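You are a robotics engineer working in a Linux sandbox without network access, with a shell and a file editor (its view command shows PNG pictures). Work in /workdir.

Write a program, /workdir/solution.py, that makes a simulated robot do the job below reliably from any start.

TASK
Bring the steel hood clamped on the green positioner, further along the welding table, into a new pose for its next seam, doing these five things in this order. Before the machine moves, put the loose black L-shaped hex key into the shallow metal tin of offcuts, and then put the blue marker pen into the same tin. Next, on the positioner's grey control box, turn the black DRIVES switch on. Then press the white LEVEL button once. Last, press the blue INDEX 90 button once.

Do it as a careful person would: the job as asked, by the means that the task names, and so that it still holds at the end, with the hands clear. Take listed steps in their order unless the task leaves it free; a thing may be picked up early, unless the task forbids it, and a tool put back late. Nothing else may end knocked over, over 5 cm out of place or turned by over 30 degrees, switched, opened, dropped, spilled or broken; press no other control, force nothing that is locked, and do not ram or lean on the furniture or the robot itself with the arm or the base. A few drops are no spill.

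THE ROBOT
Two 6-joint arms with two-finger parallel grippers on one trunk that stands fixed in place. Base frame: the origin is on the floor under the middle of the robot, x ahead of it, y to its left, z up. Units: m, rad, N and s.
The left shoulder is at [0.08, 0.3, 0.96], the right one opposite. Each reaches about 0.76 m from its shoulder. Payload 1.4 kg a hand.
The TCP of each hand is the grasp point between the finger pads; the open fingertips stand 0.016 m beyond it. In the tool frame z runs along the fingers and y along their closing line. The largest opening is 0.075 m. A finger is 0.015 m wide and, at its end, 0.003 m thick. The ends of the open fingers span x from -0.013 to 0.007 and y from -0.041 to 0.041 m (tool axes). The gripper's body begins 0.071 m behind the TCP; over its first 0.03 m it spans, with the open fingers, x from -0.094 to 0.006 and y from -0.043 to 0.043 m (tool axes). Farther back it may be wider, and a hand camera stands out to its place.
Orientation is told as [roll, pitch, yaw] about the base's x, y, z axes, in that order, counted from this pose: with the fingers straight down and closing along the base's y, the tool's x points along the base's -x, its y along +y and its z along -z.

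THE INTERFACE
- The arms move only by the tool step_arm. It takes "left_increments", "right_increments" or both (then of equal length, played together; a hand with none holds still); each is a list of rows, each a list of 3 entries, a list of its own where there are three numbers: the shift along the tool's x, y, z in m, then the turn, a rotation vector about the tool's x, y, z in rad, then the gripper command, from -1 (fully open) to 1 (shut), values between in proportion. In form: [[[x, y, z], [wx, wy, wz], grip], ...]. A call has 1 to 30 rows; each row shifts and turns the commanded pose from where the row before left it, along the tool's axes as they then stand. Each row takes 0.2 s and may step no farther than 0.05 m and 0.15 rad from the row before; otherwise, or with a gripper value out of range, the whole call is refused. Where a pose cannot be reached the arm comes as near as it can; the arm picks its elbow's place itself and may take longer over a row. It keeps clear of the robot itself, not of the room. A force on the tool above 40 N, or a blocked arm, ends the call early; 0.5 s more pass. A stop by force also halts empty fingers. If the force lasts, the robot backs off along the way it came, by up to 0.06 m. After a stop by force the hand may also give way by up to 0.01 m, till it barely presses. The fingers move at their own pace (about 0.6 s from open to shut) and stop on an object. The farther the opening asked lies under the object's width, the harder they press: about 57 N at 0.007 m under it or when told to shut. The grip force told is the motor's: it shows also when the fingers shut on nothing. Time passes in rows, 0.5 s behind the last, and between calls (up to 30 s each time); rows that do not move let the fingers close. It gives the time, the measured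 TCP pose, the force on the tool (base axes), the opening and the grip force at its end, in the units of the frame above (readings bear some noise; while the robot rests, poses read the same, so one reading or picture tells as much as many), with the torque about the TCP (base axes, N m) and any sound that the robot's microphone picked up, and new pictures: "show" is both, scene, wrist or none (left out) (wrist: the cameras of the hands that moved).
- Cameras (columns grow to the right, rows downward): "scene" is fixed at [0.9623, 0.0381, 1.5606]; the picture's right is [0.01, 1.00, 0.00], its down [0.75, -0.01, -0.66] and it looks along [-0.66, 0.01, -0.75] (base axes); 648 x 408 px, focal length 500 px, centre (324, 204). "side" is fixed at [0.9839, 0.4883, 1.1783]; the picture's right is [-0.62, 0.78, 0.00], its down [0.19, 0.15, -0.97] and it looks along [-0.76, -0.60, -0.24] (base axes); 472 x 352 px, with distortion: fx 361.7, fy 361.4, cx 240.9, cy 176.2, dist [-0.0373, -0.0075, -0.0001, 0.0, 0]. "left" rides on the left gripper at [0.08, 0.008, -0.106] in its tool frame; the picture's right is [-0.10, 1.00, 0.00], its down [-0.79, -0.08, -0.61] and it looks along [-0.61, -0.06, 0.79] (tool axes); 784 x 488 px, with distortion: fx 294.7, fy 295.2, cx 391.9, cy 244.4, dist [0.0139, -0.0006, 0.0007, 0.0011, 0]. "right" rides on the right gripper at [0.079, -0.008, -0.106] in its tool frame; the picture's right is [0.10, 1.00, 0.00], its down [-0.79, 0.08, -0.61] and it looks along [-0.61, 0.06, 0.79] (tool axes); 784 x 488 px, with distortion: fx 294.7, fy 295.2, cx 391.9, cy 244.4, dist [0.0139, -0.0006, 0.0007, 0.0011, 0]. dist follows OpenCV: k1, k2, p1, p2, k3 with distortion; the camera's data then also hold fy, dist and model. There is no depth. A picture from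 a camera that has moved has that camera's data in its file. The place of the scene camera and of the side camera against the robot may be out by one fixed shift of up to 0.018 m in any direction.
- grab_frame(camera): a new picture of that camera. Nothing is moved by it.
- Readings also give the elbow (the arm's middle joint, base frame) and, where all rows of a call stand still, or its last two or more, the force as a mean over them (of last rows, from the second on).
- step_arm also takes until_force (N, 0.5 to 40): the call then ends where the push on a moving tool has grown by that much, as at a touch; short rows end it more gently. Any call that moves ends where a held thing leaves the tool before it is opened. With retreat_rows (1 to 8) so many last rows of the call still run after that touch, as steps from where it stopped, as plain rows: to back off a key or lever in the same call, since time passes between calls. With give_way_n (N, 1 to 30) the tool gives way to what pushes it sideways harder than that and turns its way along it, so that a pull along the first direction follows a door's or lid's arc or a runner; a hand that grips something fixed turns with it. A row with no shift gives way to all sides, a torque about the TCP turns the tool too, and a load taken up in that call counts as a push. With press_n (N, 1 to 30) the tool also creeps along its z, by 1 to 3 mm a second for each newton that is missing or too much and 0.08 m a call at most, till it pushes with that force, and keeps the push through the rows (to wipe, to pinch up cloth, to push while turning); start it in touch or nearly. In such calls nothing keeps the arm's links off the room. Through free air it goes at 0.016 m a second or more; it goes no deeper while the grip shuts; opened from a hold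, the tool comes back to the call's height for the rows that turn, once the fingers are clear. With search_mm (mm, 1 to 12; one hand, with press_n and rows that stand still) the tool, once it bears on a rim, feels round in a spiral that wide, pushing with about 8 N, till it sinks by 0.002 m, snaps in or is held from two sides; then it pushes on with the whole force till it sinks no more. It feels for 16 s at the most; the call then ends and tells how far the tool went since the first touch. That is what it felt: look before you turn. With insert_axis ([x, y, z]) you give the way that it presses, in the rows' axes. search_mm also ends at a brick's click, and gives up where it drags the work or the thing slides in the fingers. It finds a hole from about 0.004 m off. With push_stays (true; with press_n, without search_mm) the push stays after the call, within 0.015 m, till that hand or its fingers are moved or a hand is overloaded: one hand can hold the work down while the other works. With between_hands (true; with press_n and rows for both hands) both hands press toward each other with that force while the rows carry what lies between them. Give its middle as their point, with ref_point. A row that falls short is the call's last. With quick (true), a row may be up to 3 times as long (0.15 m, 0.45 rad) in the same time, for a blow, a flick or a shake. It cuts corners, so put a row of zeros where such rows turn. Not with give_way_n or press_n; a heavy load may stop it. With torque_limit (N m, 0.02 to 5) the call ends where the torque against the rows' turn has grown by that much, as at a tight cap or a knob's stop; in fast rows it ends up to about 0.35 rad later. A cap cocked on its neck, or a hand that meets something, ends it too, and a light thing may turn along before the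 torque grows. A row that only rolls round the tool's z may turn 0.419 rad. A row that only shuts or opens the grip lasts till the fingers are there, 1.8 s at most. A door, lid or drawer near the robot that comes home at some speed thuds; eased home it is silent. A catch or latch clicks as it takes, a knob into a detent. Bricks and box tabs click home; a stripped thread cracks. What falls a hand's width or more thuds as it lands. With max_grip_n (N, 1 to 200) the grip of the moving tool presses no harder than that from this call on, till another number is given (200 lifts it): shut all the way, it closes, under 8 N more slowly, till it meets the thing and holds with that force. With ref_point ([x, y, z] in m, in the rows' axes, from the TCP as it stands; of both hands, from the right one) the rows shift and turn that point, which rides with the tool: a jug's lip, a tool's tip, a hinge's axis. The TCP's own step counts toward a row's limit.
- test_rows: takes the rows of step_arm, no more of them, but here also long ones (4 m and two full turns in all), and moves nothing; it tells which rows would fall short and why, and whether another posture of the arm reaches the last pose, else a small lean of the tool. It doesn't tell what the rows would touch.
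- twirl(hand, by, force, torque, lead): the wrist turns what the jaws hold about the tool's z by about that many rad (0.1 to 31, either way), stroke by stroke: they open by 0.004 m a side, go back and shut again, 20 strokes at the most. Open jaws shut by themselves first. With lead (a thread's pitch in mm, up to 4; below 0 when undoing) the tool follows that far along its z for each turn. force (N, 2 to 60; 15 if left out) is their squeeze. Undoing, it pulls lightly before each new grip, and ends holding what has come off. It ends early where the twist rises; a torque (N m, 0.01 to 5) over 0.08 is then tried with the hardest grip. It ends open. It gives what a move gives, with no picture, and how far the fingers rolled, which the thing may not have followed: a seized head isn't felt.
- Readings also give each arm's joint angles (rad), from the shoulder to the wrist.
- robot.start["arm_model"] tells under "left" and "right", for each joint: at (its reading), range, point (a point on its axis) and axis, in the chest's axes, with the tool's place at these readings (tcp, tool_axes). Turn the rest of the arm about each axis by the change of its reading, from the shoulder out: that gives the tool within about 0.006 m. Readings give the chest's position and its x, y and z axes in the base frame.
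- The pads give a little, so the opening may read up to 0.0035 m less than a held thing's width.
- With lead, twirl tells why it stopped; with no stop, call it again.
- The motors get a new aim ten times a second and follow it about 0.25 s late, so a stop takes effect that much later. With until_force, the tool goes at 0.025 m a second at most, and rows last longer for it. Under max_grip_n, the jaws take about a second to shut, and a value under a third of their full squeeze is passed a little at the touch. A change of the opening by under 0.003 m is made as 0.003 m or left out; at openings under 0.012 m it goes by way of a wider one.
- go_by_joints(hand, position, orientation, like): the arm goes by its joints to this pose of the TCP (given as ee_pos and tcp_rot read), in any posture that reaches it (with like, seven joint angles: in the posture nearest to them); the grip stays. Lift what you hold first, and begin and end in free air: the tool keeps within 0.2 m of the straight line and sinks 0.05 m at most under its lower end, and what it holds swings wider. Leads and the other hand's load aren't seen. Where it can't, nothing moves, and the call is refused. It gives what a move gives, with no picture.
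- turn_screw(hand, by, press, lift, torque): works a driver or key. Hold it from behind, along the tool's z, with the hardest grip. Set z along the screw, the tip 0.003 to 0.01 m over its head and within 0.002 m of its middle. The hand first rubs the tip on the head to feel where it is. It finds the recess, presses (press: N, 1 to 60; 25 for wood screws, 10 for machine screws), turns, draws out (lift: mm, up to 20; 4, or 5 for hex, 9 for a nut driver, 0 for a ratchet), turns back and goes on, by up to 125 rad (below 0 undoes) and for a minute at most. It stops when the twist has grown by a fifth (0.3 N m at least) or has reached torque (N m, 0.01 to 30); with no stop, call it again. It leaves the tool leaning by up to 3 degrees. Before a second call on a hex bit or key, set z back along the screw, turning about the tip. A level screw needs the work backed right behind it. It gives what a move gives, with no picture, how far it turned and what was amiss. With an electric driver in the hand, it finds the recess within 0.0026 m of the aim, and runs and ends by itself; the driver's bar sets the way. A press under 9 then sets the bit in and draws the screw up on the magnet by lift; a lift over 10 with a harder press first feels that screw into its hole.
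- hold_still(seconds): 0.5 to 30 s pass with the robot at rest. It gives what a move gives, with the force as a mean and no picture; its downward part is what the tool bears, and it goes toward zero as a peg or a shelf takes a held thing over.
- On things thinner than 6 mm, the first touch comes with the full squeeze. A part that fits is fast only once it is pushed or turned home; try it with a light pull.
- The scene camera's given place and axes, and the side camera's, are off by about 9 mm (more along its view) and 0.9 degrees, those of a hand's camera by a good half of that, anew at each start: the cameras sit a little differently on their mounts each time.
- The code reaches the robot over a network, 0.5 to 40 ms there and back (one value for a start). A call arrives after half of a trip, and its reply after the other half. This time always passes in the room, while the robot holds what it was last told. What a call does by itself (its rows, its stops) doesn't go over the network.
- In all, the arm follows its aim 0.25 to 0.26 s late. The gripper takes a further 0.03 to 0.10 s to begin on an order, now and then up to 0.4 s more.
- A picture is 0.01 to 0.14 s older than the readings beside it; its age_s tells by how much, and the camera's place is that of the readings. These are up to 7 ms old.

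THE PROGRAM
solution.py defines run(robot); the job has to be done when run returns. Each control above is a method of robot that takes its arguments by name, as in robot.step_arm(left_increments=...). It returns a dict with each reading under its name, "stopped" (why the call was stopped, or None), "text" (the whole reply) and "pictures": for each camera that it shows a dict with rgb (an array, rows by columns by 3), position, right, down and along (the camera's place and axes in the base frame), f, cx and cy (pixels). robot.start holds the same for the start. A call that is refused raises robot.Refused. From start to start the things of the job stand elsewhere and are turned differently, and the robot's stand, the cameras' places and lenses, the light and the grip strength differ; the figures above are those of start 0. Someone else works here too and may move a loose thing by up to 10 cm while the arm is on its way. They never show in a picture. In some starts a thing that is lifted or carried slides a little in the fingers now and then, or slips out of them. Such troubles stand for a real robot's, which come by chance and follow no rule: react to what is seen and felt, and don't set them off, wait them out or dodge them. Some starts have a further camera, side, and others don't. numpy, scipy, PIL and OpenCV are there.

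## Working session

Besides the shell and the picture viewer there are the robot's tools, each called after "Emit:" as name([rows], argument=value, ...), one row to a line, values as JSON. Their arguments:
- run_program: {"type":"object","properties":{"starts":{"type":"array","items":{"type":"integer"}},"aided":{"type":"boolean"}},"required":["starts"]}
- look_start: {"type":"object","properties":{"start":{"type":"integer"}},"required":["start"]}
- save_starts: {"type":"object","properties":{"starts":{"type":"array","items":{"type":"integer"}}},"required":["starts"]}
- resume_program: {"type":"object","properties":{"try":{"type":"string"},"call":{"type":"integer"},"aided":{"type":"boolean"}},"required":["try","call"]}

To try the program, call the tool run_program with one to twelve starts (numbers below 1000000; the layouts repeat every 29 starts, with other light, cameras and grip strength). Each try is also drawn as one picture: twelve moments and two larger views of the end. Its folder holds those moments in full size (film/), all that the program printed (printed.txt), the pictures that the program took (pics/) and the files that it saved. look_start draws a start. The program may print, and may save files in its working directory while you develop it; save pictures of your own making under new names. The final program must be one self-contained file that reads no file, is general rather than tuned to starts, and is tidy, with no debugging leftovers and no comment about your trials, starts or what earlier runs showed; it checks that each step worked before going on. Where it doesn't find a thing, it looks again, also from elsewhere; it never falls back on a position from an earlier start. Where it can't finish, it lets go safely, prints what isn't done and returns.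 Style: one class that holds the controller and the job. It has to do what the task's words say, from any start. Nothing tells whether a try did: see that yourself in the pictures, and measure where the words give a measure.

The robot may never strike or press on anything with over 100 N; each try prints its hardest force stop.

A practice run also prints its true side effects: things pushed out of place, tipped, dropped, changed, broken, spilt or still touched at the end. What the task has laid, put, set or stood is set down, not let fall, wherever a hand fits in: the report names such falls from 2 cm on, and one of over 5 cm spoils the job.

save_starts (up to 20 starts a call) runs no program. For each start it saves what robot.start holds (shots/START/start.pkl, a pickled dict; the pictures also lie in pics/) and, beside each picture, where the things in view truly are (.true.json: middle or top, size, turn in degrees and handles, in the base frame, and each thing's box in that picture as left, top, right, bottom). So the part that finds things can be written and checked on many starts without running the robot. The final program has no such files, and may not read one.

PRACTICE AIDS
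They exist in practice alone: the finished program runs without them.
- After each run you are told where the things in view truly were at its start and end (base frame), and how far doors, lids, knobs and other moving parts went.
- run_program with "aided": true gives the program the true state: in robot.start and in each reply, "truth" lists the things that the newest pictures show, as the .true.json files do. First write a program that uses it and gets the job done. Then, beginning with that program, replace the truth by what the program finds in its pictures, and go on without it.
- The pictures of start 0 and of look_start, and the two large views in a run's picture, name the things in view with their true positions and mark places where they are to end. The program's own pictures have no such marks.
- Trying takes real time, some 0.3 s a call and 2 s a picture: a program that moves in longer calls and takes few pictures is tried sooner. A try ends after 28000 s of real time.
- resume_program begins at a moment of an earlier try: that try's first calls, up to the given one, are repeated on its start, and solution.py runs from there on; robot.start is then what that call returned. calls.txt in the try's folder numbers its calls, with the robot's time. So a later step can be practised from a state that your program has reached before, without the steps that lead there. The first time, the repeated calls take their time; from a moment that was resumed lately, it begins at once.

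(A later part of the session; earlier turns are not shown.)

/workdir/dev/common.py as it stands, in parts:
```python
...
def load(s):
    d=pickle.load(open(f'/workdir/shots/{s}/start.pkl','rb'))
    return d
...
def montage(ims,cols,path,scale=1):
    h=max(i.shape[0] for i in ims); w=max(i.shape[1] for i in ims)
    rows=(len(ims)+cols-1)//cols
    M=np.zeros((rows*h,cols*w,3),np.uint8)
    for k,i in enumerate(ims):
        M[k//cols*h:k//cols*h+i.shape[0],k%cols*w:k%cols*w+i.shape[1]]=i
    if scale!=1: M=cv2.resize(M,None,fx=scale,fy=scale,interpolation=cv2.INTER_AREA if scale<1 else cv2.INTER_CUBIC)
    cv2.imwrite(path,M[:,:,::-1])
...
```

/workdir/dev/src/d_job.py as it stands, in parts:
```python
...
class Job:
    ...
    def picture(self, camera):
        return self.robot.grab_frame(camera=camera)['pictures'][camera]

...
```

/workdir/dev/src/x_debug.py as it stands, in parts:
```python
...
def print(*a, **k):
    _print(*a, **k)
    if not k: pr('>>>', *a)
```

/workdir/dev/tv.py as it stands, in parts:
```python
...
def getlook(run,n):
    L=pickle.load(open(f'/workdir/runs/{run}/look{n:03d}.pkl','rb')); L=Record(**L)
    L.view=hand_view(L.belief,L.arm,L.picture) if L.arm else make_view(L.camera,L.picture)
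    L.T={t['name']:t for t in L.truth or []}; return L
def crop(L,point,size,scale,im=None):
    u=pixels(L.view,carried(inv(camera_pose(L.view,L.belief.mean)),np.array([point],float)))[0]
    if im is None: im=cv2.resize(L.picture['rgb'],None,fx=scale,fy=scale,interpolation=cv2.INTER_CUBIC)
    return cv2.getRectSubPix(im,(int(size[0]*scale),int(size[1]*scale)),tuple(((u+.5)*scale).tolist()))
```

```bash
cd /workdir; cat dev/src/b_vision.py; cat dev/src/x_debug.py
```

```text
# ---------------------------------------------------------------------------------------------------- outlines
# An outline is a table of edge samples as seen from an eye point: position, tangent, colour channel, part number.
# The channel rises toward tangent x line of sight, which is to the left of the tangent when seen from above.

GREY, BLUE = 0, 1
TABLE = 0.80
KEY_AXIS = np.array([[-0.0475, -0.0155, 0], [0.036, -0.0155, 0], [0.0424, -0.0129, 0], [0.045, -0.0065, 0],
                     [0.045, 0.018, 0]])
KEY_RADIUS = 0.0027
MARKER_HALF, MARKER_RADIUS = 0.0675, 0.0087
TIN_HALF = np.array([0.0687, 0.0487])
LEVEL_BUTTON, INDEX_BUTTON = np.array([-0.08, 0.009, 0.013]), np.array([-0.08, -0.084, 0.013])


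def stroke(points, channel, part):
    middles = (points[1:] + points[:-1]) / 2
    return np.c_[middles, unit(np.diff(points, axis=0)), np.tile([channel, part], (len(middles), 1))]


def rod(eye, start, end, radius, channel, parts, count):
    """Both flanks of a round rod: a bright one, or a dark one if the radius is negative."""
    axis = np.linspace(start, end, count + 1)
    across = radius * unit(np.cross(axis[-1] - axis[0], axis[0] - eye))
    return np.r_[stroke(axis - across, channel, parts[0]), stroke((axis + across)[::-1], channel, parts[1])]


def band(eye, centre, outward, radius, channel, part, is_end=False):
    """Where a bright (or dark) stretch of a rod stops: its near arc, or the far arc of an end that faces the eye."""
    across = unit(np.cross(outward, centre - eye))
    near = np.cross(outward, across) * (-1 if is_end and outward @ (eye - centre) > 0 else 1)
    angles = np.linspace(-0.8, 0.8, 7)[:, None] * np.sign(radius)
    return stroke(centre + abs(radius) * (np.cos(angles) * near + np.sin(angles) * across), channel, part)


def circle(centre, radius, count):
    angles = np.linspace(0, 2 * np.pi, count + 1)[:, None]
    return centre + radius * (np.cos(angles) * X + np.sin(angles) * Y)


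def dark_oblong(x0, x1, y0, y1, parts, count):
    corners = np.array([[x0, y0, 0], [x0, y1, 0], [x1, y1, 0], [x1, y0, 0], [x0, y0, 0]])
    return np.vstack([stroke(np.linspace(a, b, count + 3)[1:-1], GREY, part)
                      for a, b, part in zip(corners, corners[1:], parts)])


def key_outline(eye):
    ends = [band(eye, KEY_AXIS[0], -X, -0.002, GREY, 4, True), band(eye, KEY_AXIS[4], Y, -0.002, GREY, 5, True)]
    pieces = [rod(eye, a, b, -0.0029, GREY, (part, part + 1), count)
              for a, b, part, count in zip(KEY_AXIS, KEY_AXIS[1:], (0, 2, 2, 2), (22, 2, 2, 12))]
    return np.vstack(pieces + ends)


def marker_outline(eye):
    return np.vstack([rod(eye, 0.024 * X, 0.063 * X, MARKER_RADIUS, BLUE, (0, 1), 16),
                      rod(eye, -0.054 * X, 0.016 * X, 0.0084, GREY, (0, 1), 12),
                      rod(eye, -0.064 * X, -0.059 * X, 0.0083, BLUE, (2, 2), 3),
                      band(eye, -0.0652 * X, -X, 0.008, BLUE, 2, True),
                      band(eye, -0.0575 * X, X, 0.0083, BLUE, 3),
                      band(eye, -0.0575 * X, -X, 0.0083, GREY, 3),
                      band(eye, 0.019 * X, X, 0.0084, GREY, 4),
                      band(eye, 0.0215 * X, -X, MARKER_RADIUS, BLUE, 4),
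                      band(eye, MARKER_HALF * X, X, 0.0075, BLUE, 5, True)])


def tin_outline(eye):
    corners = np.array([[1, 1], [-1, 1], [-1, -1], [1, -1], [1, 1]]) * TIN_HALF @ np.eye(2, 3)
    return np.vstack([rod(eye, a + 0.008 * unit(b - a), b - 0.008 * unit(b - a), 0.00095, GREY, (side, side), 16)
                      for side, (a, b) in enumerate(zip(corners, corners[1:]))])


def dome(eye, y):
    """The outline of a button: a flat ellipsoid whose near side is cut off by its collar."""
    centre, radii = np.array([LEVEL_BUTTON[0], y, 0.0102]), np.array([0.0109, 0.0109, 0.004])
    sight = unit((eye - centre) / radii)
    across = unit(np.cross(Z, sight) + 1e-6 * X)
    points = centre + radii * (circle(0, 1, 20) @ [across, np.cross(sight, across), sight])
    sunk = points[:, 2] < 0.008
    points[sunk] = centre * [1, 1, 0] + radii * unit((points[sunk] - centre) * [1, 1, 0]) + 0.008 * Z
    return points


def panel_outline(eye):
    """The control box's plate, display, stop ring and blue and yellow buttons, about the foot of the switch."""
    return np.vstack([dark_oblong(-0.1256, 0.0529, -0.2424, 0.0355, (0, 1, 2, 3), 40),
                      dark_oblong(-0.0139, 0.0255, -0.1508, -0.0513, (4, 4, 4, 4), 8),
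                      stroke(circle(np.array([0.0071, -0.2009, 0.0007]), 0.0321, 30)[::-1], BLUE, 5),
                      stroke(dome(eye, INDEX_BUTTON[1]), BLUE, 6), stroke(dome(eye, -0.221)[::-1], BLUE, 7)])


def fingers_outline(eye):
    """The edges of the wide open fingers in the tool frame."""
    outer = np.c_[np.full(5, 0.0065), [0.0033, 0.0052, 0.0067, 0.0114, 0.0178], [0.012, 0.002, -0.008, -0.021, -0.036]]
    inner = np.c_[[-0.0318, -0.0221, -0.0153, -0.0069], np.zeros(4), [-0.021, -0.006, 0.004, 0.013]]
    tip = np.c_[np.full(2, 0.0055), [0, 0.0012], np.full(2, 0.0167)]
    strokes = []
    for finger, sign in enumerate((1, -1)):
        for part, line in enumerate((inner, tip, outer)):
            for a, b in zip(line, line[1:]):
                points = (np.linspace(a, b, 6) + WIDEST / 2 * Y) * [1, sign, 1]
                strokes.append(stroke(points[::sign], GREY, 3 * finger + part))
    return np.vstack(strokes)


def attitudes(yaws, rolls=(0,)):
    return [turn(yaw * Z) @ turn(roll * X) for yaw, roll in product(np.radians(yaws), np.radians(rolls))]


# level: height of the outline's origin; middle: from there to the point to look at; pitch: grid of the coarse search;
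# seen: share of the outline that must be in view to find the thing afresh; match: how well that must then match.
THINGS = {
    'panel': Record(outline=panel_outline, level=0.862, middle=-0.02 * X - 0.08 * Y, pitch=0.004, seen=0.3, match=0.6,
                    attitudes=attitudes(range(-12, 13, 3)), hidden_by=()),
    'tin': Record(outline=tin_outline, level=0.8445, middle=0, pitch=0.002, seen=0.7, match=0.7,
                  attitudes=attitudes(range(0, 180, 3)), hidden_by=('panel',)),
    'key': Record(outline=key_outline, level=0.8025, middle=0, pitch=0.002, seen=0.7, match=0.62,
                  attitudes=attitudes(range(0, 360, 6), (0, 180)), hidden_by=('panel', 'tin')),
    'marker': Record(outline=marker_outline, level=0.809, middle=0, pitch=0.003, seen=0.7, match=0.55,
                     attitudes=attitudes(range(0, 360, 6)), hidden_by=('panel', 'tin')),
    'fingers': Record(outline=fingers_outline),
}

# ---------------------------------------------------------------------------------------------------- pictures


def make_view(camera, picture):
    rgb = cv2.GaussianBlur(picture['rgb'].astype(np.float32), (0, 0), 0.7)
    rgb *= np.median(rgb.mean(2, keepdims=True) / (rgb + 1), axis=(0, 1))
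    grey = rgb.mean(2)
    rotation = Rotation.from_matrix(np.array([picture['right'], picture['down'], picture['along']]).T).as_matrix()
    return Record(camera=camera, rgb=rgb, given=frame(picture['position'], rotation), arm=None,
                  channels=np.dstack([grey, rgb[..., 2] - rgb[..., 0]]), brightness=cv2.blur(grey, (11, 11)) + 15,
                  focal=np.array([picture['f'], picture.get('fy', picture['f'])]),
                  centre=np.array([picture['cx'], picture['cy']]), distortion=picture.get('dist', np.zeros(5)),
                  clear=np.pad(np.ones(np.subtract(grey.shape, 6), np.float32), 3))


def pixels(view, points):
    """Picture coordinates of points in the camera's frame; those far off its axis land outside the picture."""
    k1, k2, p1, p2, _ = view.distortion
    x, y = np.clip(points[..., :2] / np.maximum(points[..., 2:], 1e-3), -1.6, 1.6).reshape(-1, 2).T
    square = x * x + y * y
    scale = 1 + k1 * square + k2 * square ** 2 + 2 * (p1 * y + p2 * x)
    bent = np.stack([x * scale + p2 * square, y * scale + p1 * square], -1)
    return (bent * view.focal + view.centre).reshape(points.shape[:-1] + (2,))


def sample(image, places):
    places = np.ascontiguousarray(places, np.float32)
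    return cv2.remap(image, places.reshape(len(places), -1, 2), None, cv2.INTER_LINEAR).reshape(
        places.shape[:-1] + image.shape[2:])


def without(view, *bodies):
    """The view with convex bodies (each as points in the camera's frame) masked out."""
    clear = view.clear.copy()
    for points in bodies:
        if (points[:, 2] > 0.01).any():
            hull = cv2.convexHull(pixels(view, points[points[:, 2] > 0.01]).round().astype(np.int32))
            cv2.polylines(cv2.fillConvexPoly(clear, hull, 0), [hull], True, 0, 4)
    return Record(**{**vars(view), 'clear': clear})


def block(x0, x1, y0, y1, z0, z1):
    return np.array(list(product(np.linspace(x0, x1, 5), np.linspace(y0, y1, 5), (z0, z1))))


def trace_edges(view, relative, edges, reach, masked):
    """Looks across each edge sample, up to reach pixels either way, for the step that it stands for."""
    points = carried(relative, edges[:, :3])
    expected = pixels(view, points)
    along = unit(pixels(view, points + 1e-4 * edges[:, 3:6] @ relative[:3, :3].T) - expected)
    normals = along[:, ::-1] * [1, -1]
    offsets = np.arange(-reach - 1, reach + 1.1, 0.5)
    rows = np.arange(len(edges))
    profiles = sample(view.channels, expected[:, None] + offsets[:, None] * normals[:, None])
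    profiles = profiles[rows, :, edges[:, 6].astype(int)] / (sample(view.brightness, expected)[:, None] + 1)
    rise, offsets = profiles[:, 2:] - profiles[:, :-2], offsets[1:-1]
    crest = rise[:, 1:-1] >= np.maximum(rise[:, :-2], rise[:, 2:])
    best = (crest * rise[:, 1:-1] * np.exp(-0.5 * (offsets[1:-1] / reach) ** 2)).argmax(1) + 1
    before, peak, after = (rise[rows, best + step] for step in (-1, 0, 1))
    shift = offsets[best] + np.clip(0.25 * (before - after) / np.minimum(before - 2 * peak + after, -1e-6), -0.5, 0.5)
    hits = expected + shift[:, None] * normals
    seen = (sample(view.clear, expected) > 0.99) | (not masked)
    found = seen & (peak > 0.045) & crest[rows, best - 1] & ((sample(view.clear, hits) > 0.99) | (not masked))
    close = abs(shift) < 0.8 + 0.0006 * view.focal[0] / points[:, 2]
    return Record(hits=hits, normals=normals, seen=seen, found=found, good=found * close * np.minimum(peak / 0.15, 1))


def propose(view, camera_pose, thing, area, level, count):
    """Likely poses of a thing lying at a level within an area (x0, x1, y0, y1), by matching edge directions."""
    edges = thing.outline(10 * Z)
    half = int(norm(edges[:, :2], axis=1).max() / thing.pitch) + 2
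    corner = np.array([area[0], area[2]])
    size = np.array([area[1] - area[0], area[3] - area[2]]) // thing.pitch + 2 * half + 1
    grid = corner + (np.mgrid[:2 * size[0], :2 * size[1]].transpose(1, 2, 0) / 2 - 0.25 - half) * thing.pitch
    places = pixels(view, carried(inv(camera_pose), np.dstack([grid, np.full(grid.shape[:2], level)])))
    channels, clear, brightness = (cv2.resize(sample(image, places), None, fx=0.5, fy=0.5, interpolation=cv2.INTER_AREA)
                                   for image in (view.channels, view.clear, view.brightness))
    slopes = np.stack(np.gradient(cv2.GaussianBlur(channels, (0, 0), 0.6), axis=(0, 1)), -1)
    slopes /= norm(slopes, axis=-1, keepdims=True) + 0.04 * brightness[..., None, None] + 1e-3
    used = int(edges[:, 6].max()) + 1
    field = slopes[:, :, :used].reshape(*clear.shape, -1) * (cv2.erode(clear, np.ones((3, 3))) > 0.99)[..., None]
    best = which = None
    for number, rotation in enumerate(thing.attitudes):
        edges = thing.outline(10 * Z @ rotation)
        cells = (edges[:, :3] @ rotation.T)[:, :2] / thing.pitch + half
        rising = np.cross(edges[:, 3:6] @ rotation.T, -Z)[:, :2]
        kernel = np.zeros((2 * half + 1, 2 * half + 1, used, 2), np.float32)
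        for step in product((0, 1), (0, 1)):
            cell = cells.astype(int) + step
            np.add.at(kernel, (*cell.T, edges[:, 6].astype(int)), rising * (1 - abs(cells - cell)).prod(1)[:, None])
        score = cv2.matchTemplate(field, kernel.reshape(*kernel.shape[:2], -1), cv2.TM_CCORR) / len(edges)
        best, which = (score, np.zeros(score.shape, int)) if best is None else (np.maximum(best, score), which)
        which[score >= best] = number
    peaks = np.argwhere((best >= cv2.dilate(best, np.ones((11, 11)))) & (best > 0.08))
    peaks = peaks[np.argsort(-best[tuple(peaks.T)])[:count]]
    return [frame([*(corner + peak * thing.pitch), level], thing.attitudes[which[tuple(peak)]]) for peak in peaks]


# ---------------------------------------------------------------------------------------------------- the belief
# The state holds six joint offsets and a camera mount error for each arm, a pose error for each fixed camera and a
# pose change for each thing. A thing's pose is relative to the base, or to the tool while a hand holds it.

SIZES = {'left': 12, 'right': 12, 'scene': 6, 'side': 6, **dict.fromkeys(THINGS, 6)}
SLOTS = {name: np.arange(end - size, end) for (name, size), end in zip(SIZES.items(), np.cumsum(list(SIZES.values())))}
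ARM_DOUBT = [0.03] * 6 + [0.005] * 3 + [0.008] * 3
FIXED_CAMERA_DOUBT = [0.012] * 3 + [0.015] * 3
POSTURE_DOUBT, PLACE_DOUBT = 0.0025, [0.002, 0.002, 0, 0, 0, 0.01]
LYING_DOUBT = [0.03, 0.03, 0.0005, 0.003, 0.003, 0.15]
TUMBLED_DOUBT = [0.02, 0.02, 0.008, 0.15, 0.15, 0.15]
HELD_DOUBT = [0.012, 0.003, 0.005, 0.25, 0.2, 0.1]
MOUNTS = {'left': (0.0795, 0.0078, -0.106), 'right': (0.0795, -0.0078, -0.106)}
WIDE_SEARCH, NEAR_SEARCH = (22, 16, 11, 8, 5, 3, 2, 2), (5, 4, 3, 2, 2)


def searches(view):
    """How far to seek edges, pass by pass: farthest for an arm whose errors are still unknown."""
    if view.arm is None:
        return [NEAR_SEARCH]
    return [WIDE_SEARCH[2:]] if view.arm.has_seen else [WIDE_SEARCH, WIDE_SEARCH[2:]]


def first_belief():
    doubts = ARM_DOUBT * 2 + FIXED_CAMERA_DOUBT * 2 + LYING_DOUBT * len(THINGS)
    return Record(mean=np.zeros(len(doubts)), spread=np.diag(np.square(doubts)), poses={}, held=set())


def supposing(belief, name, pose, doubt, held=False):
    """A copy of the belief in which a thing is put at a pose, and all that was known of it is forgotten."""
    slot, mean, spread = SLOTS[name], belief.mean.copy(), belief.spread.copy()
    mean[slot] = spread[slot] = spread[:, slot] = 0
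    spread[slot, slot] = np.square(doubt)
    return Record(mean=mean, spread=spread, poses={**belief.poses, name: pose},
                  held=belief.held | {name} if held else belief.held - {name})


def loosened(belief, slot, doubt):
    spread = belief.spread.copy()
    spread[slot, slot] += np.square(doubt)
    return Record(**{**vars(belief), 'spread': spread})


def thing_pose(belief, name, state=None):
    return nudged(belief.poses[name], (belief.mean if state is None else state)[SLOTS[name]])


def camera_pose(view, state, in_tool=False):
    errors = state[SLOTS[view.camera]]
    mount = nudged(view.given, errors[-6:])
    return mount if in_tool or view.arm is None else tool_pose(view.arm, view.joints + errors[:6]) @ mount


def fit_outline(belief, view, name, reaches, seed=(0.0,)):
    """Iterated Kalman update from a thing's edges, first sought with the thing's pose changed by a seed.

    Gives the new belief and how well the outline matched.
    """
    used = np.r_[SLOTS[view.camera], SLOTS[name]]
    prior = belief.spread[np.ix_(used, used)]
    stiffness, change, masked = inv(prior), np.pad(seed, (len(used) - 6, 6 - len(seed))), name != 'fingers'

    def relative(change):
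        state = belief.mean.copy()
        state[used] += change
        return inv(camera_pose(view, state, name in belief.held)) @ thing_pose(belief, name, state)

    for reach in reaches:
        edges = THINGS[name].outline(inv(relative(change))[:3, 3])
        trace = trace_edges(view, relative(change), edges, reach, masked)
        if trace.found.sum() < 12:
            return belief, Record(seen=trace.seen.mean(), match=0, strain=0)
        poses = np.array([relative(change + step) for step in 1e-5 * np.eye(len(used) + 1, len(used), -1)])
        misses = ((pixels(view, carried(poses, edges[:, :3])) - trace.hits) * trace.normals).sum(-1)[:, trace.found]
        miss, slope, step = misses[0], (misses[1:] - misses[0]).T / 1e-5, np.zeros(len(used))
        for _ in range(4):
            weights = 1 / (1 + ((miss + slope @ step) / (0.15 + reach / 4)) ** 2) / max(1.2, reach / 3) ** 2
            information = stiffness + slope.T @ (weights[:, None] * slope)
            step = -np.linalg.solve(information, slope.T @ (weights * miss) + stiffness @ change)
        change = change + step
    trace = trace_edges(view, relative(change), edges, 3, masked)
    good, parts = trace.good, edges[:, 7].astype(int)
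    counts = np.bincount(parts, trace.seen)
    shares = np.sort(np.bincount(parts, good)[counts >= 4] / counts[counts >= 4])
    match = (good.sum() / max(counts.sum(), 1) + shares[:len(shares) // 3 + 1].mean()) / 2 if len(shares) else 0
    gain = belief.spread[:, used] @ stiffness
    spread = belief.spread - gain @ (prior - inv(information)) @ gain.T
    fitted = Record(mean=belief.mean + gain @ change, spread=(spread + spread.T) / 2, poses=belief.poses,
                    held=belief.held)
    return fitted, Record(seen=trace.seen.mean(), match=match, strain=np.sqrt(change @ stiffness @ change))


def hand_view(belief, arm, picture):
    """A hand camera's picture, with the hand itself masked out."""
    view = make_view(arm.side, picture)
    view.arm, view.joints = arm, arm.joints
    view.given = frame(MOUNTS[arm.side], (inv(tool_pose(arm, arm.joints)) @ view.given)[:3, :3])
    to_camera = inv(camera_pose(view, belief.mean, in_tool=True))
    left, right, body, _ = hand_parts(arm.width)
    return without(view, *(carried(to_camera, part) for part in (left[:30], left[25:], right[:30], right[25:], body)))




import pickle, time
np.set_printoptions(precision=4, suppress=True, linewidth=200)
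TN = {'panel': 'drives switch', 'tin': 'offcut tin', 'key': 'hex key', 'marker': 'marker pen'}
def pr(*a):
    with open('trace.txt', 'a') as f: print(*a, file=f)
def truth_of(job, name):
    return next((t for t in getattr(job, 'truth', None) or [] if t['name'] == name), None)
def extra(reply):
    return [l[:150] for l in reply['text'].split('\n') if l and not l.startswith(('left', 'right', 't:', 'chest', 'stops so far'))]
LOOKS = [0]
def _picture(self, camera):
    g = self.robot.grab_frame(camera=camera); self.truth = g.get('truth'); LOOKS[0] += 1
    p = g['pictures'][camera]
    with open('look%03d.pkl' % LOOKS[0], 'wb') as f:
        pickle.dump(dict(camera=camera, belief=self.belief, arm=self.arms.get(camera), picture=p, truth=self.truth), f)
    return p
Job.picture = _picture
def wrap(name, after=None, before=None):
    old = getattr(Job, name)
    def new(self, *a, **k):
        if before: before(self, *a, **k)
        r = old(self, *a, **k)
        if after: after(self, r, *a, **k)
        return r
    setattr(Job, name, new)
_adopt = Job.adopt
_fit = fit_outline
def fit_outline(belief, view, name, *a, **k):
    b, f = _fit(belief, view, name, *a, **k); f.name = name; return b, f
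def adopt(self, fits, *least):
    seen = []; t0 = time.process_time()
    def spy():
        for b, f in fits:
            seen.append((b, f)); yield b, f
    ok = _adopt(self, spy(), *least)
    if seen and (ok or least[0] != 0.75):
        name = seen[0][1].name
        f = next((f for b, f in seen if b is self.belief), None) or max((f for b, f in seen), key=lambda f: f.match)
        P = self.where(name) if name in self.belief.poses else frame(); t = truth_of(self, TN.get(name))
        pr('   %s L%d %s%s n%d seen %.2f match %.2f strain %.1f' % ('ok' if ok else 'NO', LOOKS[0], name, '(held)' * (name in self.belief.held), len(seen), f.seen, f.match, f.strain),
           (P[:3, 3] * 1e3).round(1), np.degrees(Rotation.from_matrix(P[:3, :3]).as_euler('xyz')).round(), t and (t['centre'], t.get('yaw')), '%.1fs' % (time.process_time() - t0))
    return ok
Job.adopt = adopt
def said(self, r, reply):
    if extra(reply): pr('   t %.1f' % reply['t'], extra(reply))
wrap('read', said)
for n in ('find', 'put_away', 'switch_on', 'press', 'place', 'put_back', 'release'):
    wrap(n, before=lambda self, *a, n=n, **k: pr('%.1f' % self.reply['t'], n, [getattr(x, 'side', x) for x in a if isinstance(x, str) or hasattr(x, 'side')]))
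wrap('pick', before=lambda self, arm, name, g: pr('%.1f pick' % self.reply['t'], arm.side, name, g[0][0], np.degrees(g[1:]).round()))
wrap('grip', lambda self, r, arm, o: pr('   grip %.3f -> %.4f' % (o, arm.width), arm.upthrust, self.reply[arm.side + '_grasp_force']))
FZ = []
wrap('follow', lambda self, r, arm, *a, **k: FZ.append((round(self.tool(arm)[2, 3], 4), arm.upthrust)))
wrap('touch_down', lambda self, r, arm, g: pr('   touch', ((self.tool(arm) - g)[:2, 3] * 1e3).round(1), ' '.join('%.1f/%.0fN' % ((z - g[2, 3]) * 1e3, f) for z, f in FZ)), lambda *a: FZ.clear())
CALLS = [0]
wrap('play', lambda *a: CALLS.__setitem__(0, CALLS[0] + 1))
wrap('move', lambda self, r, arm, g, tol: pr('   move x%d' % CALLS[0], ((self.tool(arm) - g)[:3, 3] * 1e3).round(1), 'elbow %.2f' % arm.joints[2]), lambda *a: CALLS.__setitem__(0, 0))
wrap('display', lambda self, r, arm: pr('   display', None if r is None else round(float(np.ptp(r))), [(truth_of(self, n) or {}).get('now') for n in ('drives switch',)]))
_ptp = np.ptp
def ptp(a, *r, **k):
    if getattr(a, 'shape', 0) == (35, 95): pr('   ptp %.0f' % _ptp(a))
    return _ptp(a, *r, **k)
np.ptp = ptp
_alike = alike
def alike(a, b, least):
    pr('   alike %.3f > %.2f' % (np.corrcoef(a.ravel(), b.ravel())[0, 1], least)); return _alike(a, b, least)
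_print = print
def print(*a, **k):
    _print(*a, **k)
    if not k: pr('>>>', *a)
```

```bash
cd /workdir; ls runs | tail -8; cat runs/025_start104/trace.txt | cut -c1-220 | head -90; ls runs/025_start104
```

```text
024_start30
024_start40
025_start100
025_start101
025_start102
025_start103
025_start104
025_start105
   ok L1 fingers(held) n1 seen 1.00 match 0.98 strain 1.3 [-0. -0.  0.] [ 0.  0. -0.] None 0.0s
   ok L2 fingers(held) n1 seen 1.00 match 0.97 strain 1.8 [-0.  0.  0.] [-0. -0.  0.] None 0.0s
2.3 find ['panel']
   ok L4 panel n1 seen 0.71 match 0.89 strain 1.1 [727.2  25.4 862. ] [-0.  0.  3.] None 0.1s
16.9 find ['tin', 'left']
   ok L6 tin n1 seen 1.00 match 0.83 strain 1.3 [404.4  49.  844.5] [-0.  0. 60.] None 0.2s
   ok L6 panel n1 seen 0.66 match 0.92 strain 1.1 [728.5  27.8 862. ] [-0.  0.  2.] None 0.0s
30.5 find ['tin', 'right']
   ok L7 tin n1 seen 1.00 match 0.92 strain 2.2 [405.6  56.5 844.4] [-0.  0. 60.] None 0.0s
44.9 put_away ['key']
44.9 find ['key']
   ok L9 key n1 seen 1.00 match 0.93 strain 0.7 [ 424.8 -107.6  802.4] [-0.  0. 27.] None 0.3s
   ok L9 tin n1 seen 0.60 match 0.91 strain 0.9 [404.9  57.4 844.5] [ 0.  0. 60.] None 0.0s
60.8 pick right key [-0.022, -0.0155, 0] [ 0. 10.  0.]
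   grip 0.028 -> 0.0283 -1.7 0.0
   ok L10 key n1 seen 0.90 match 1.00 strain 1.1 [ 426.8 -108.7  802.4] [-0.  0. 26.] None 0.0s
   move x1 [ 0.7 -1.3 -0.2] elbow 1.41
   ok L11 key n1 seen 0.80 match 0.97 strain 0.2 [ 426.8 -108.7  802.4] [-0.  0. 26.] None 0.0s
   move x1 [ 0.3  0.3 -0.3] elbow 1.43
   touch [-0.1  0.2] 13.7/2N 1.4/5N 1.3/6N 1.1/7N 1.1/7N
   grip 0.000 -> 0.0042 9.2 58.7
   ok L12 key(held) n1 seen 0.18 match 1.00 strain 0.8 [-21.2  15.7  19.9] [-176.   -3. -179.] None 0.0s
78.5 place ['right']
   ok L13 key(held) n1 seen 0.18 match 0.91 strain 0.4 [-23.1  15.5  20.9] [-174.   -0. -179.] None 0.0s
   ok L13 tin n1 seen 0.80 match 0.96 strain 1.2 [404.5  56.5 844.5] [ 0. -0. 59.] None 0.0s
   move x2 [-0.7 -0.4 -3. ] elbow 0.77
   ok L14 key(held) n1 seen 0.19 match 0.93 strain 0.3 [-24.1  15.3  21.5] [-173.    1. -178.] None 0.0s
   ok L14 tin n1 seen 0.70 match 0.95 strain 0.5 [405.   56.3 844.5] [ 0. -0. 59.] None 0.0s
   move x1 [ 0.9 -1.1 -0.2] elbow 0.76
   move x1 [ 1.  -0.2  0.7] elbow 0.89
87.1 release ['right']
   grip 0.016 -> 0.0161 0.0 0.0
90.7 put_away ['key']
90.7 find ['key']
   NO L15 key n15 seen 1.00 match 0.30 strain 1.8 [406.   56.1 826.7] [  7. -11.  30.] None 0.3s
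   ok L15 key n6 seen 1.00 match 0.96 strain 1.4 [392.8  60.9 811.1] [-11.   2.  40.] None 0.7s
   ok L15 key n1 seen 1.00 match 0.95 strain 2.9 [392.8  57.2 811.7] [  9. -19.  46.] None 0.0s
   ok L15 tin n1 seen 1.00 match 0.87 strain 0.7 [407.1  55.9 844.6] [ 0. -0. 59.] None 0.0s
   ok L15 panel n6 seen 0.28 match 0.86 strain 1.2 [730.8  29.1 862. ] [-0.  0.  1.] None 0.1s
94.3 put_away ['marker']
94.3 find ['marker']
   ok L17 marker n1 seen 1.00 match 0.88 strain 1.4 [534.3 205.7 809.2] [ -0.   0. 101.] None 0.2s
   ok L17 tin n1 seen 0.74 match 0.97 strain 2.6 [404.7  58.  844.4] [-0. -0. 60.] None 0.0s
   ok L17 panel n1 seen 0.82 match 0.81 strain 2.2 [728.5  29.  861.7] [-0.  0.  2.] None 0.0s
110.0 pick left marker [0, 0, 0] [180.  15.   0.]
   grip 0.040 -> 0.0399 -0.7 0.0
   ok L18 marker n15 seen 0.94 match 0.76 strain 1.1 [532.3 204.7 809.6] [  0.   0. 101.] None 0.3s
   move x2 [-0.1  0.5 -1.9] elbow 0.82
   ok L19 marker n15 seen 1.00 match 0.78 strain 0.5 [531.5 205.  809.6] [  0.   0. 101.] None 0.2s
   move x1 [0.8 0.8 1.3] elbow 0.85
   touch [-1.2  0.6] 15.3/1N -1.0/3N
   grip 0.000 -> 0.0157 1.3 58.3
   ok L20 marker(held) n35 seen 0.67 match 0.72 strain 0.3 [ 2.  -0.1  7.8] [-176.   15.    0.] None 0.3s
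123.2 place ['left']
   ok L21 marker(held) n35 seen 0.66 match 0.69 strain 0.1 [ 2.1 -0.2  7.8] [-175.   15.    0.] None 0.3s
   ok L21 tin n1 seen 0.80 match 0.98 strain 1.7 [403.3  56.7 844.4] [-0.  0. 60.] None 0.0s
   move x1 [0.1 0.5 0.6] elbow 1.21
   ok L22 marker(held) n35 seen 0.66 match 0.72 strain 0.1 [ 2.1 -0.2  7.9] [-173.   15.    0.] None 0.3s
   ok L22 tin n1 seen 0.79 match 0.98 strain 0.6 [402.8  56.7 844.4] [-0.  0. 60.] None 0.0s
   move x1 [ 0.3  0.2 -0.1] elbow 1.23
   move x1 [-0.4 -0.3  0.7] elbow 1.32
131.2 release ['left']
   grip 0.028 -> 0.0276 1.2 0.0
134.9 put_away ['marker']
134.9 find ['marker']
   ok L23 marker n15 seen 1.00 match 0.77 strain 0.7 [393.   57.4 825.1] [ 6.  4. 89.] None 0.2s
   ok L23 tin n1 seen 1.00 match 0.93 strain 0.9 [403.5  58.8 844.4] [-0.  0. 60.] None 0.0s
   ok L23 panel n1 seen 0.29 match 0.88 strain 0.9 [727.9  34.  861.7] [-0.  0.  2.] None 0.0s
148.8 switch_on []
148.8 find ['panel', 'right']
   ok L24 panel n1 seen 0.54 match 0.89 strain 1.5 [727.3  32.  861.7] [-0.  0.  2.] None 0.0s
   ok L25 panel n1 seen 0.54 match 0.89 strain 0.4 [727.5  32.2 861.7] [-0.  0.  1.] None 0.0s
   ptp 6
   display None [None]
   grip 0.000 -> 0.0000 -1.0 45.2
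   ok L26 panel n1 seen 0.46 match 0.97 strain 1.7 [726.9  32.6 861.6] [-0.  0.  1.] None 0.0s
   move x2 [0.4 0.9 2.2] elbow 0.53
   ok L27 panel n1 seen 0.32 match 0.88 strain 0.4 [726.3  32.4 861.6] [-0.  0.  1.] None 0.0s
   move x4 [-0.3  1.2 -0.5] elbow 0.57
   t 169.4 ['heard: click']
185.1 switch_on []
185.1 find ['panel', 'right']
   ok L28 panel n1 seen 0.58 match 1.00 strain 1.6 [726.6  31.4 861.6] [-0.  0.  1.] None 0.0s
   ok L29 panel n1 seen 0.58 match 0.99 strain 0.3 [726.8  31.3 861.6] [-0.  0.  1.] None 0.0s
   ptp 231
   ok L30 panel n1 seen 0.58 match 0.99 strain 0.4 [727.   31.4 861.6] [-0.  0.  1.] None 0.0s
   ptp 231
   alike 1.000 > 0.97
   ptp 231
   display 231 [None]
calls.txt
film
film.png
look001.pkl
look002.pkl
look003.pkl
look004.pkl
look005.pkl
look006.pkl
look007.pkl
look008.pkl
look009.pkl
look010.pkl
look011.pkl
look012.pkl
look013.pkl
look014.pkl
look015.pkl
look016.pkl
look017.pkl
look018.pkl
look019.pkl
look020.pkl
look021.pkl
look022.pkl
look023.pkl
look024.pkl
look025.pkl
look026.pkl
look027.pkl
look028.pkl
look029.pkl
look030.pkl
look031.pkl
look032.pkl
look033.pkl
look034.pkl
look035.pkl
look036.pkl
look037.pkl
look038.pkl
look039.pkl
look040.pkl
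look041.pkl
look042.pkl
look043.pkl
look044.pkl
look045.pkl
look046.pkl
pics
printed.txt
solution.py
trace.txt
```

```bash
cd /workdir; cat dev/tv.py; cat dev/t17.py; cat dev/brief.py; cat dev/ed.py
```

```text
import sys,time
exec(open('/workdir/dev/src/a_geometry.py').read()+open('/workdir/dev/src/b_vision.py').read()+open('/workdir/dev/src/c_plan.py').read()+open('/workdir/dev/src/d_job.py').read())
from common import load,truth,montage,getlog
np.set_printoptions(precision=4,suppress=True,linewidth=170)
def read(arm,o):
    T=frame(o[arm.side+'_ee_pos'],Rotation.from_euler('xyz',o[arm.side+'_tcp_rot']).as_matrix()@FINGERS_DOWN)
    arm.joints=joints_for(arm,T); arm.width=o[arm.side+'_width']; return T
def draw(view,belief,names,scale=1,mask=True):
    im=np.clip(view.rgb,0,255).astype(np.uint8).copy()
    if mask: im[view.clear<0.5]=im[view.clear<0.5]*[1,.75,.75]
    im=cv2.resize(im,None,fx=scale,fy=scale,interpolation=cv2.INTER_CUBIC)
    for name in names:
        rel=inv(camera_pose(view,belief.mean,name in belief.held))@thing_pose(belief,name); E=THINGS[name].outline(inv(rel)[:3,3]); t=trace_edges(view,rel,E,3,name!='fingers')
        for u,s,g in zip(pixels(view,carried(rel,E[:,:3])),t.seen,t.good>.5):
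            cv2.circle(im,tuple(((u+.5)*scale).astype(int).tolist()),1 if scale>1 else 0,(0,255,0) if g else (255,0,0) if s else (0,0,255),-1)
    return im
TN={'panel':'drives switch','tin':'offcut tin','key':'hex key','marker':'marker pen'}
import pickle,glob
def looks(run):
    return [pickle.load(open(f,'rb')) for f in sorted(glob.glob(f'/workdir/runs/{run}/look*.pkl'))]
def wire(im,view,belief,name,lines,scale,col=(255,255,0)):
    rel=inv(camera_pose(view,belief.mean,name in belief.held))@thing_pose(belief,name)
    for L in lines:
        u=(pixels(view,carried(rel,np.array(L)))+.5)*scale
        cv2.polylines(im,[(u*16).astype(np.int32)],False,col,1,cv2.LINE_AA,4)
    return im
def knobwire(theta=0):
    R=turn(np.radians(45-theta)*Z); c=np.array([[1,1],[1,-1],[-1,-1],[-1,1],[1,1]])*[.016,.0045]
    lo=np.c_[c,np.full(5,.006)]@R.T; hi=np.c_[c,np.full(5,.026)]@R.T
    return [lo,hi]+[[a,b] for a,b in zip(lo,hi)]+[circle(0*Z,.0165,40),circle(.006*Z,.0165,40)]
def getlook(run,n):
    L=pickle.load(open(f'/workdir/runs/{run}/look{n:03d}.pkl','rb')); L=Record(**L)
    L.view=hand_view(L.belief,L.arm,L.picture) if L.arm else make_view(L.camera,L.picture)
    L.T={t['name']:t for t in L.truth or []}; return L
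def crop(L,point,size,scale,im=None):
    u=pixels(L.view,carried(inv(camera_pose(L.view,L.belief.mean)),np.array([point],float)))[0]
    if im is None: im=cv2.resize(L.picture['rgb'],None,fx=scale,fy=scale,interpolation=cv2.INTER_CUBIC)
    return cv2.getRectSubPix(im,(int(size[0]*scale),int(size[1]*scale)),tuple(((u+.5)*scale).tolist()))
from tv import *
ims=[]
for run,n,name in [('022_start30',19,'key'),('019_start11',12,'key'),('020_start16',12,'key'),('021_start28',13,'key')]:
    L=getlook(run,n)
    ims.append(cv2.resize(L.picture['rgb'][140:300,320:480],None,fx=4,fy=4,interpolation=cv2.INTER_CUBIC))
    ims[-1]=(255*(ims[-1]/255.)**.55).astype(np.uint8)
montage(ims,2,'z.png',.9)
import sys,re,glob
for d in sys.argv[1:]:
  for f in sorted(glob.glob(f'/workdir/runs/{d}*/trace.txt')):
    out=[]; last=None
    for l in open(f):
        l=l.rstrip()
        m=re.match(r'\s+(ok|NO) L(\d+) (\S+) n(\d+) seen (\S+) match (\S+) strain (\S+)',l)
        if m:
            ok,L,name,n,seen,match,strain=m.groups()
            if ok=='ok': last=L
            if ok=='NO' or float(match)<0.66 or float(strain)>3.5 or int(n)>15: out.append(f'{ok}L{L}:{name},n{n},s{seen},m{match},{strain}')
        elif 'heard' in l or 'stop' in l.lower(): out.append(l.strip()[:120])
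        elif l.startswith('>>>'): out.append(l)
        elif 'touch' in l: out.append(re.sub(r'\s+',' ',l.strip()))
        elif ' pick ' in l: out.append(re.sub(r'\[.*?\] ','',re.sub(r'\s+',' ',l),count=1))
        elif re.search('switch_on|put_back',l): out.append(l.split()[0]+' '+l.split()[1])
        elif re.match(r'\s+move x([5-9])',l): out.append(re.sub(r'\s+',' ',l.strip()))
        elif 'ptp' in l and 35<float(l.split()[1])<150: out.append(l.strip())
        elif 'alike' in l and 0.6<float(l.split()[1])<0.985: out.append(l.strip())
    print(f.split('/')[3],' | '.join(out)); print()
def sub(s,a,b):
    assert s.count(a)==1,(s.count(a),a); return s.replace(a,b)
def between(s,a,b,new):
    i=s.index(a); j=s.index(b,i); return s[:i]+new+s[j:]
```

```bash
cd /workdir/dev; cat > t24.py <<'E'
from tv import *
ims=[]
for n,names in [(12,['key']),(14,['key','tin']),(15,['tin']),(23,['tin'])]:
    L=getlook('025_start104',n)
    im=cv2.resize(L.picture['rgb'],None,fx=3,fy=3,interpolation=cv2.INTER_CUBIC)
    im=(255*(im/255.)**.7).astype(np.uint8)
    if n in(15,23): ims.append(crop(L,[.405,.056,.82],(240,200),3,im))
    else: ims.append(im[3*120:3*320,3*280:3*520])
montage(ims,2,'z.png',1)
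E
python t24.py
```

```text
(no output)
```

View /workdir/dev/z.png

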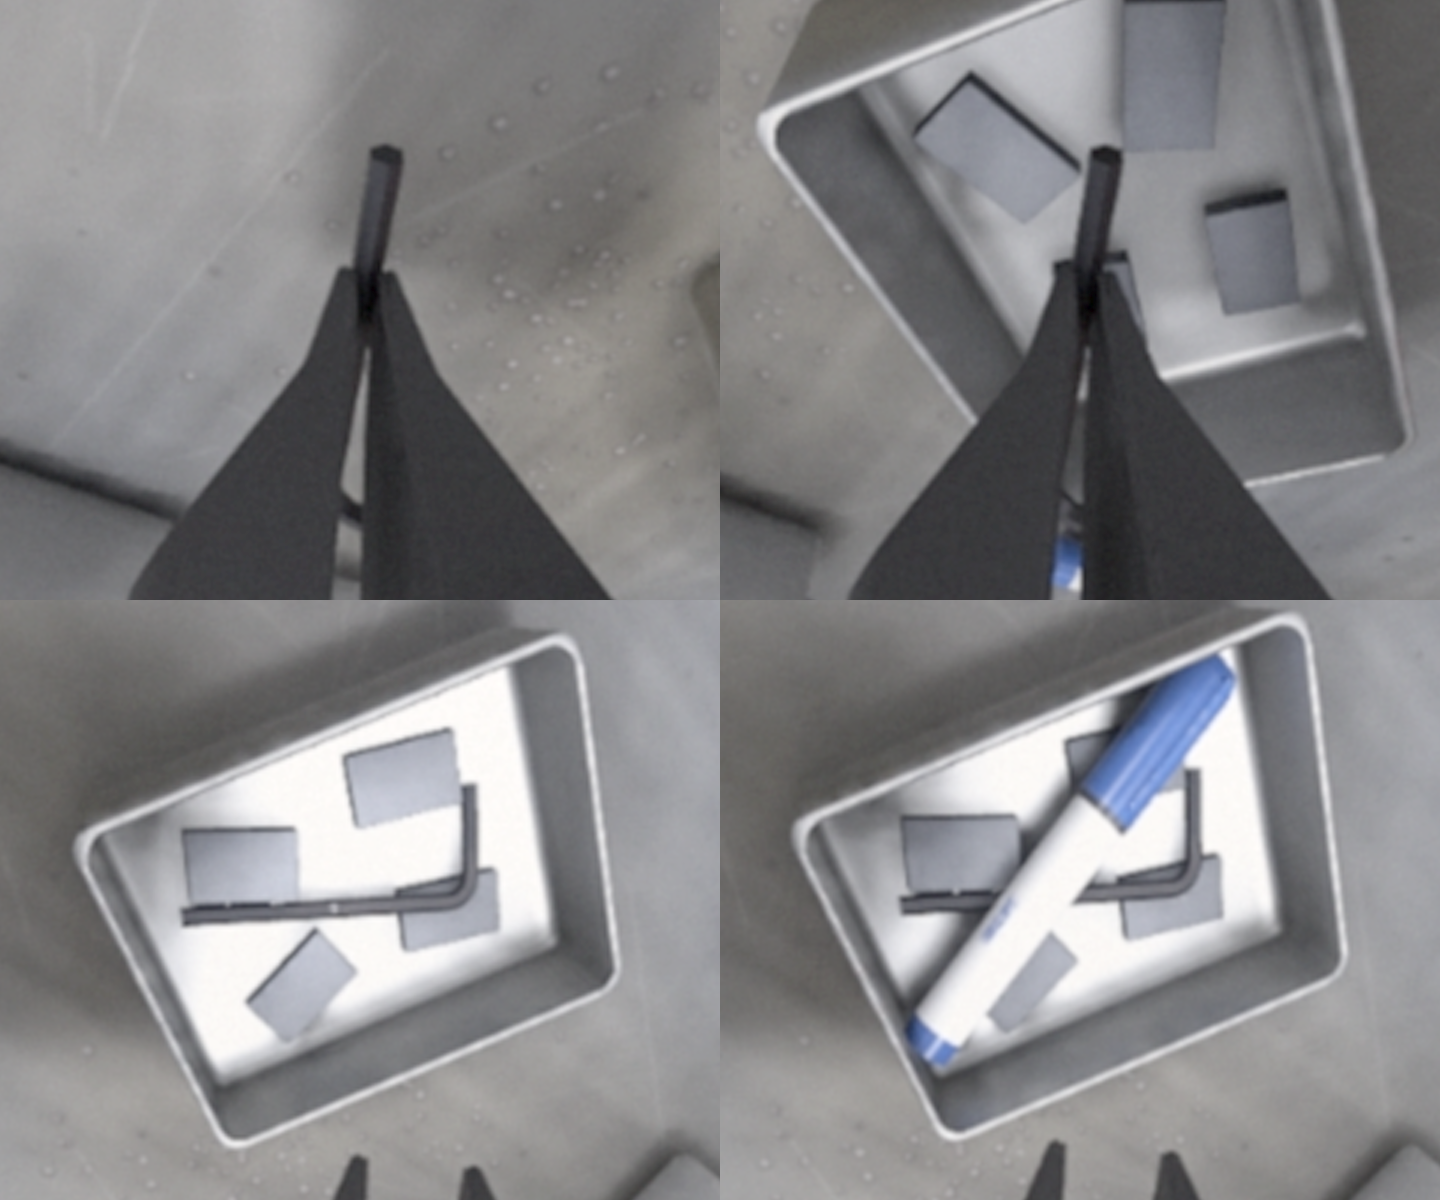

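```bash
cd /workdir; python - <<'E'
import json,glob
f=sorted(glob.glob('shots/*/pics/*scene*.true.json'))[0]
d=json.load(open(f))
L=d if isinstance(d,list) else d.get('things',d)
for t in L: print({k:v for k,v in t.items() if k!='box'})
E
grep -h "release\|^   ok L[0-9]* key n\|NO L[0-9]* key" runs/025*/trace.txt | cut -c1-140 | head -70
```

```text
{'name': 'hex key', 'centre': [0.342, -0.185, 0.802], 'size': [0.095, 0.036, 0.005], 'yaw': -116.0, 'tilt': 0, 'foot_top_z': [0.8, 0.805], 'handles': [[0.333, -0.17, 0.802]]}
{'name': 'offcut tin', 'centre': [0.333, 0.056, 0.822], 'size': [0.14, 0.1, 0.045], 'yaw': -3.0, 'tilt': 0, 'foot_top_z': [0.8, 0.845]}
{'name': 'marker pen', 'centre': [0.439, 0.252, 0.809], 'size': [0.135, 0.02, 0.018], 'yaw': -3.0, 'tilt': 0, 'foot_top_z': [0.8, 0.818]}
{'name': 'drives switch', 'centre': [0.676, 0.014, 0.875], 'handles': [[0.676, 0.014, 0.88]], 'moves': 'turns', 'axis': [0.0, 0.0, -1.0], 'pivot': [0.676, 0.014, 0.862], 'now': 0.0, 'shut_open': [0.0, 90.0]}
{'name': 'LEVEL button', 'centre': [0.596, 0.023, 0.871], 'handles': [[0.596, 0.023, 0.875]], 'moves': 'slides', 'axis': [0.0, 0.0, -1.0], 'now': -0.0, 'shut_open': [0.0, 0.004]}
{'name': 'INDEX 90 button', 'centre': [0.596, -0.07, 0.871], 'handles': [[0.596, -0.07, 0.875]], 'moves': 'slides', 'axis': [0.0, 0.0, -1.0], 'now': -0.0, 'shut_open': [0.0, 0.004]}
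{'name': 'TURN button', 'centre': [0.596, -0.207, 0.871], 'handles': [[0.596, -0.207, 0.875]], 'moves': 'slides', 'axis': [0.0, 0.0, -1.0], 'now': -0.0, 'shut_open': [0.0, 0.004]}
{'name': 'pliers', 'centre': [0.602, 0.383, 0.808], 'size': [0.173, 0.04, 0.016], 'yaw': 12.0, 'tilt': 1, 'foot_top_z': [0.798, 0.817], 'handles': [[0.561, 0.382, 0.807]]}
{'name': 'steel offcut', 'centre': [0.36, 0.078, 0.807], 'size': [0.034, 0.02, 0.006], 'yaw': 21.0, 'tilt': 0, 'foot_top_z': [0.804, 0.81]}
{'name': 'TILT - button', 'centre': [0.596, -0.163, 0.871], 'handles': [[0.596, -0.163, 0.875]], 'moves': 'slides', 'axis': [0.0, 0.0, -1.0], 'now': -0.0, 'shut_open': [0.0, 0.004]}
{'name': 'steel offcut', 'centre': [0.305, 0.076, 0.807], 'size': [0.034, 0.02, 0.006], 'yaw': -12.0, 'tilt': 0, 'foot_top_z': [0.804, 0.81]}
{'name': 'TILT + button', 'centre': [0.596, -0.116, 0.871], 'handles': [[0.596, -0.116, 0.875]], 'moves': 'slides', 'axis': [0.0, 0.0, -1.0], 'now': -0.0, 'shut_open': [0.0, 0.004]}
{'name': 'steel offcut', 'centre': [0.361, 0.036, 0.807], 'size': [0.034, 0.02, 0.006], 'yaw': -23.0, 'tilt': 0, 'foot_top_z': [0.804, 0.81]}
{'name': 'steel offcut', 'centre': [0.306, 0.034, 0.807], 'size': [0.034, 0.02, 0.006], 'yaw': -10.0, 'tilt': 0, 'foot_top_z': [0.804, 0.81]}
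{'name': 'red emergency stop button', 'centre': [0.687, -0.192, 0.893], 'handles': [[0.687, -0.192, 0.896]], 'moves': 'slides', 'axis': [0.0, 0.0, -1.0], 'now': 0.0, 'shut_open': [0.0, 0.008]}
{'name': 'WELD POS button', 'centre': [0.596, -0.023, 0.871], 'handles': [[0.596, -0.023, 0.875]], 'moves': 'slides', 'axis': [0.0, 0.0, -1.0], 'now': -0.0, 'shut_open': [0.0, 0.004]}
   ok L9 key n1 seen 1.00 match 0.95 strain 0.6 [ 291.7 -164.   802.4] [  0.  -0. 133.] None 0.4s
   ok L10 key n1 seen 1.00 match 0.82 strain 1.3 [ 292.4 -160.   802.6] [ -0.  -0. 133.] None 0.0s
   ok L11 key n2 seen 0.77 match 0.82 strain 0.2 [ 292.2 -160.   802.6] [ -0.  -0. 133.] None 0.0s
94.4 release ['right']
   ok L15 key n1 seen 1.00 match 0.87 strain 0.7 [389.7  33.1 812.7] [ -6.  -0. 107.] None 0.0s
138.3 release ['left']
   ok L9 key n1 seen 1.00 match 0.99 strain 0.4 [276.2 -83.6 802.5] [ -0.   0. -43.] None 0.3s
   ok L10 key n15 seen 1.00 match 0.74 strain 1.4 [278.7 -86.2 802.6] [ -0.   0. -44.] None 0.3s
   ok L11 key n1 seen 0.73 match 0.86 strain 0.6 [282.5 -91.3 802.5] [ -0.   0. -45.] None 0.0s
   ok L12 key n1 seen 0.70 match 0.84 strain 0.2 [282.4 -91.6 802.5] [ -0.   0. -45.] None 0.0s
111.7 release ['left']
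   ok L16 key n1 seen 1.00 match 0.82 strain 0.8 [374.9  48.5 812.3] [-2.  1. -4.] None 0.0s
167.5 release ['left']
   ok L9 key n1 seen 1.00 match 1.00 strain 0.8 [ 282.6 -162.3  802.4] [  -0.    0. -126.] None 0.3s
   ok L10 key n1 seen 1.00 match 0.88 strain 0.5 [ 284.9 -161.4  802.4] [  -0.    0. -126.] None 0.0s
   ok L11 key n1 seen 1.00 match 0.92 strain 0.6 [ 284.2 -161.7  802.4] [  -0.    0. -126.] None 0.0s
83.7 release ['right']
   ok L15 key n1 seen 1.00 match 0.99 strain 0.6 [326.4  73.4 815.3] [   7.   -1. -129.] None 0.0s
142.0 release ['left']
   ok L9 key n1 seen 1.00 match 1.00 strain 0.5 [ 324.8 -241.9  802.4] [  0.  -0. 143.] None 0.3s
   ok L10 key n1 seen 1.00 match 1.00 strain 0.6 [ 323.8 -241.2  802.5] [  0.   0. 143.] None 0.0s
   ok L11 key n1 seen 1.00 match 1.00 strain 0.3 [ 323.8 -241.4  802.5] [  0.   0. 143.] None 0.0s
79.3 release ['right']
   ok L15 key n1 seen 1.00 match 0.91 strain 0.5 [340.1 -47.9 814.5] [  8.   1. 135.] None 0.0s
117.5 release ['left']
   ok L9 key n1 seen 1.00 match 0.93 strain 0.7 [ 424.8 -107.6  802.4] [-0.  0. 27.] None 0.3s
   ok L10 key n1 seen 0.90 match 1.00 strain 1.1 [ 426.8 -108.7  802.4] [-0.  0. 26.] None 0.0s
   ok L11 key n1 seen 0.80 match 0.97 strain 0.2 [ 426.8 -108.7  802.4] [-0.  0. 26.] None 0.0s
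87.1 release ['right']
   NO L15 key n15 seen 1.00 match 0.30 strain 1.8 [406.   56.1 826.7] [  7. -11.  30.] None 0.3s
   ok L15 key n6 seen 1.00 match 0.96 strain 1.4 [392.8  60.9 811.1] [-11.   2.  40.] None 0.7s
   ok L15 key n1 seen 1.00 match 0.95 strain 2.9 [392.8  57.2 811.7] [  9. -19.  46.] None 0.0s
131.2 release ['left']
   ok L9 key n1 seen 1.00 match 0.84 strain 0.4 [440.3  46.7 802.5] [  0.  -0. -76.] None 0.4s
   ok L10 key n15 seen 1.00 match 0.76 strain 1.3 [438.2  50.2 802.5] [  0.  -0. -75.] None 0.2s
   ok L11 key n1 seen 0.94 match 0.86 strain 1.1 [436.7  49.9 802.7] [  0.  -0. -75.] None 0.0s
   ok L12 key n15 seen 0.73 match 0.70 strain 0.4 [436.3  49.7 802.7] [  0.  -0. -75.] None 0.2s
104.3 release ['left']
   ok L16 key n1 seen 1.00 match 0.89 strain 0.7 [290.1 114.8 811.3] [ -1.  -0. -79.] None 0.0s
159.9 release ['left']
```

```bash
cd /workdir; awk '$0 ~ /1[6-8][0-9]\.[0-9]/' runs/025_start104/calls.txt | cut -c1-200 | head -50; head -3 runs/025_start104/calls.txt | cut -c1-200; grep -c . runs/025_start104/calls.txt
```

```text
86 160.4 s step_arm
87 161.2 s step_arm
88 161.9 s step_arm
89 162.7 s step_arm
90 163.4 s step_arm
91 164.1 s step_arm
92 164.9 s step_arm
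93 165.6 s step_arm
94 166.4 s step_arm
95 167.1 s step_arm
96 167.9 s step_arm
97 168.6 s step_arm
98 169.4 s step_arm
99 170.1 s step_arm
100 170.9 s step_arm
101 171.6 s step_arm
102 172.4 s step_arm
103 173.1 s step_arm
104 173.9 s step_arm
105 174.6 s step_arm
106 175.4 s step_arm
107 176.1 s step_arm
108 176.9 s step_arm
109 177.6 s step_arm
110 178.4 s step_arm
111 179.1 s step_arm
112 179.8 s step_arm
113 180.6 s step_arm
114 181.3 s step_arm
115 182.1 s step_arm
116 182.8 s step_arm
117 183.6 s step_arm
118 185.1 s step_arm
119 188.8 s step_arm
120 188.8 s grab_frame
121 188.9 s grab_frame
1 1.2 s step_arm
2 2.3 s step_arm
3 2.4 s grab_frame
172
```

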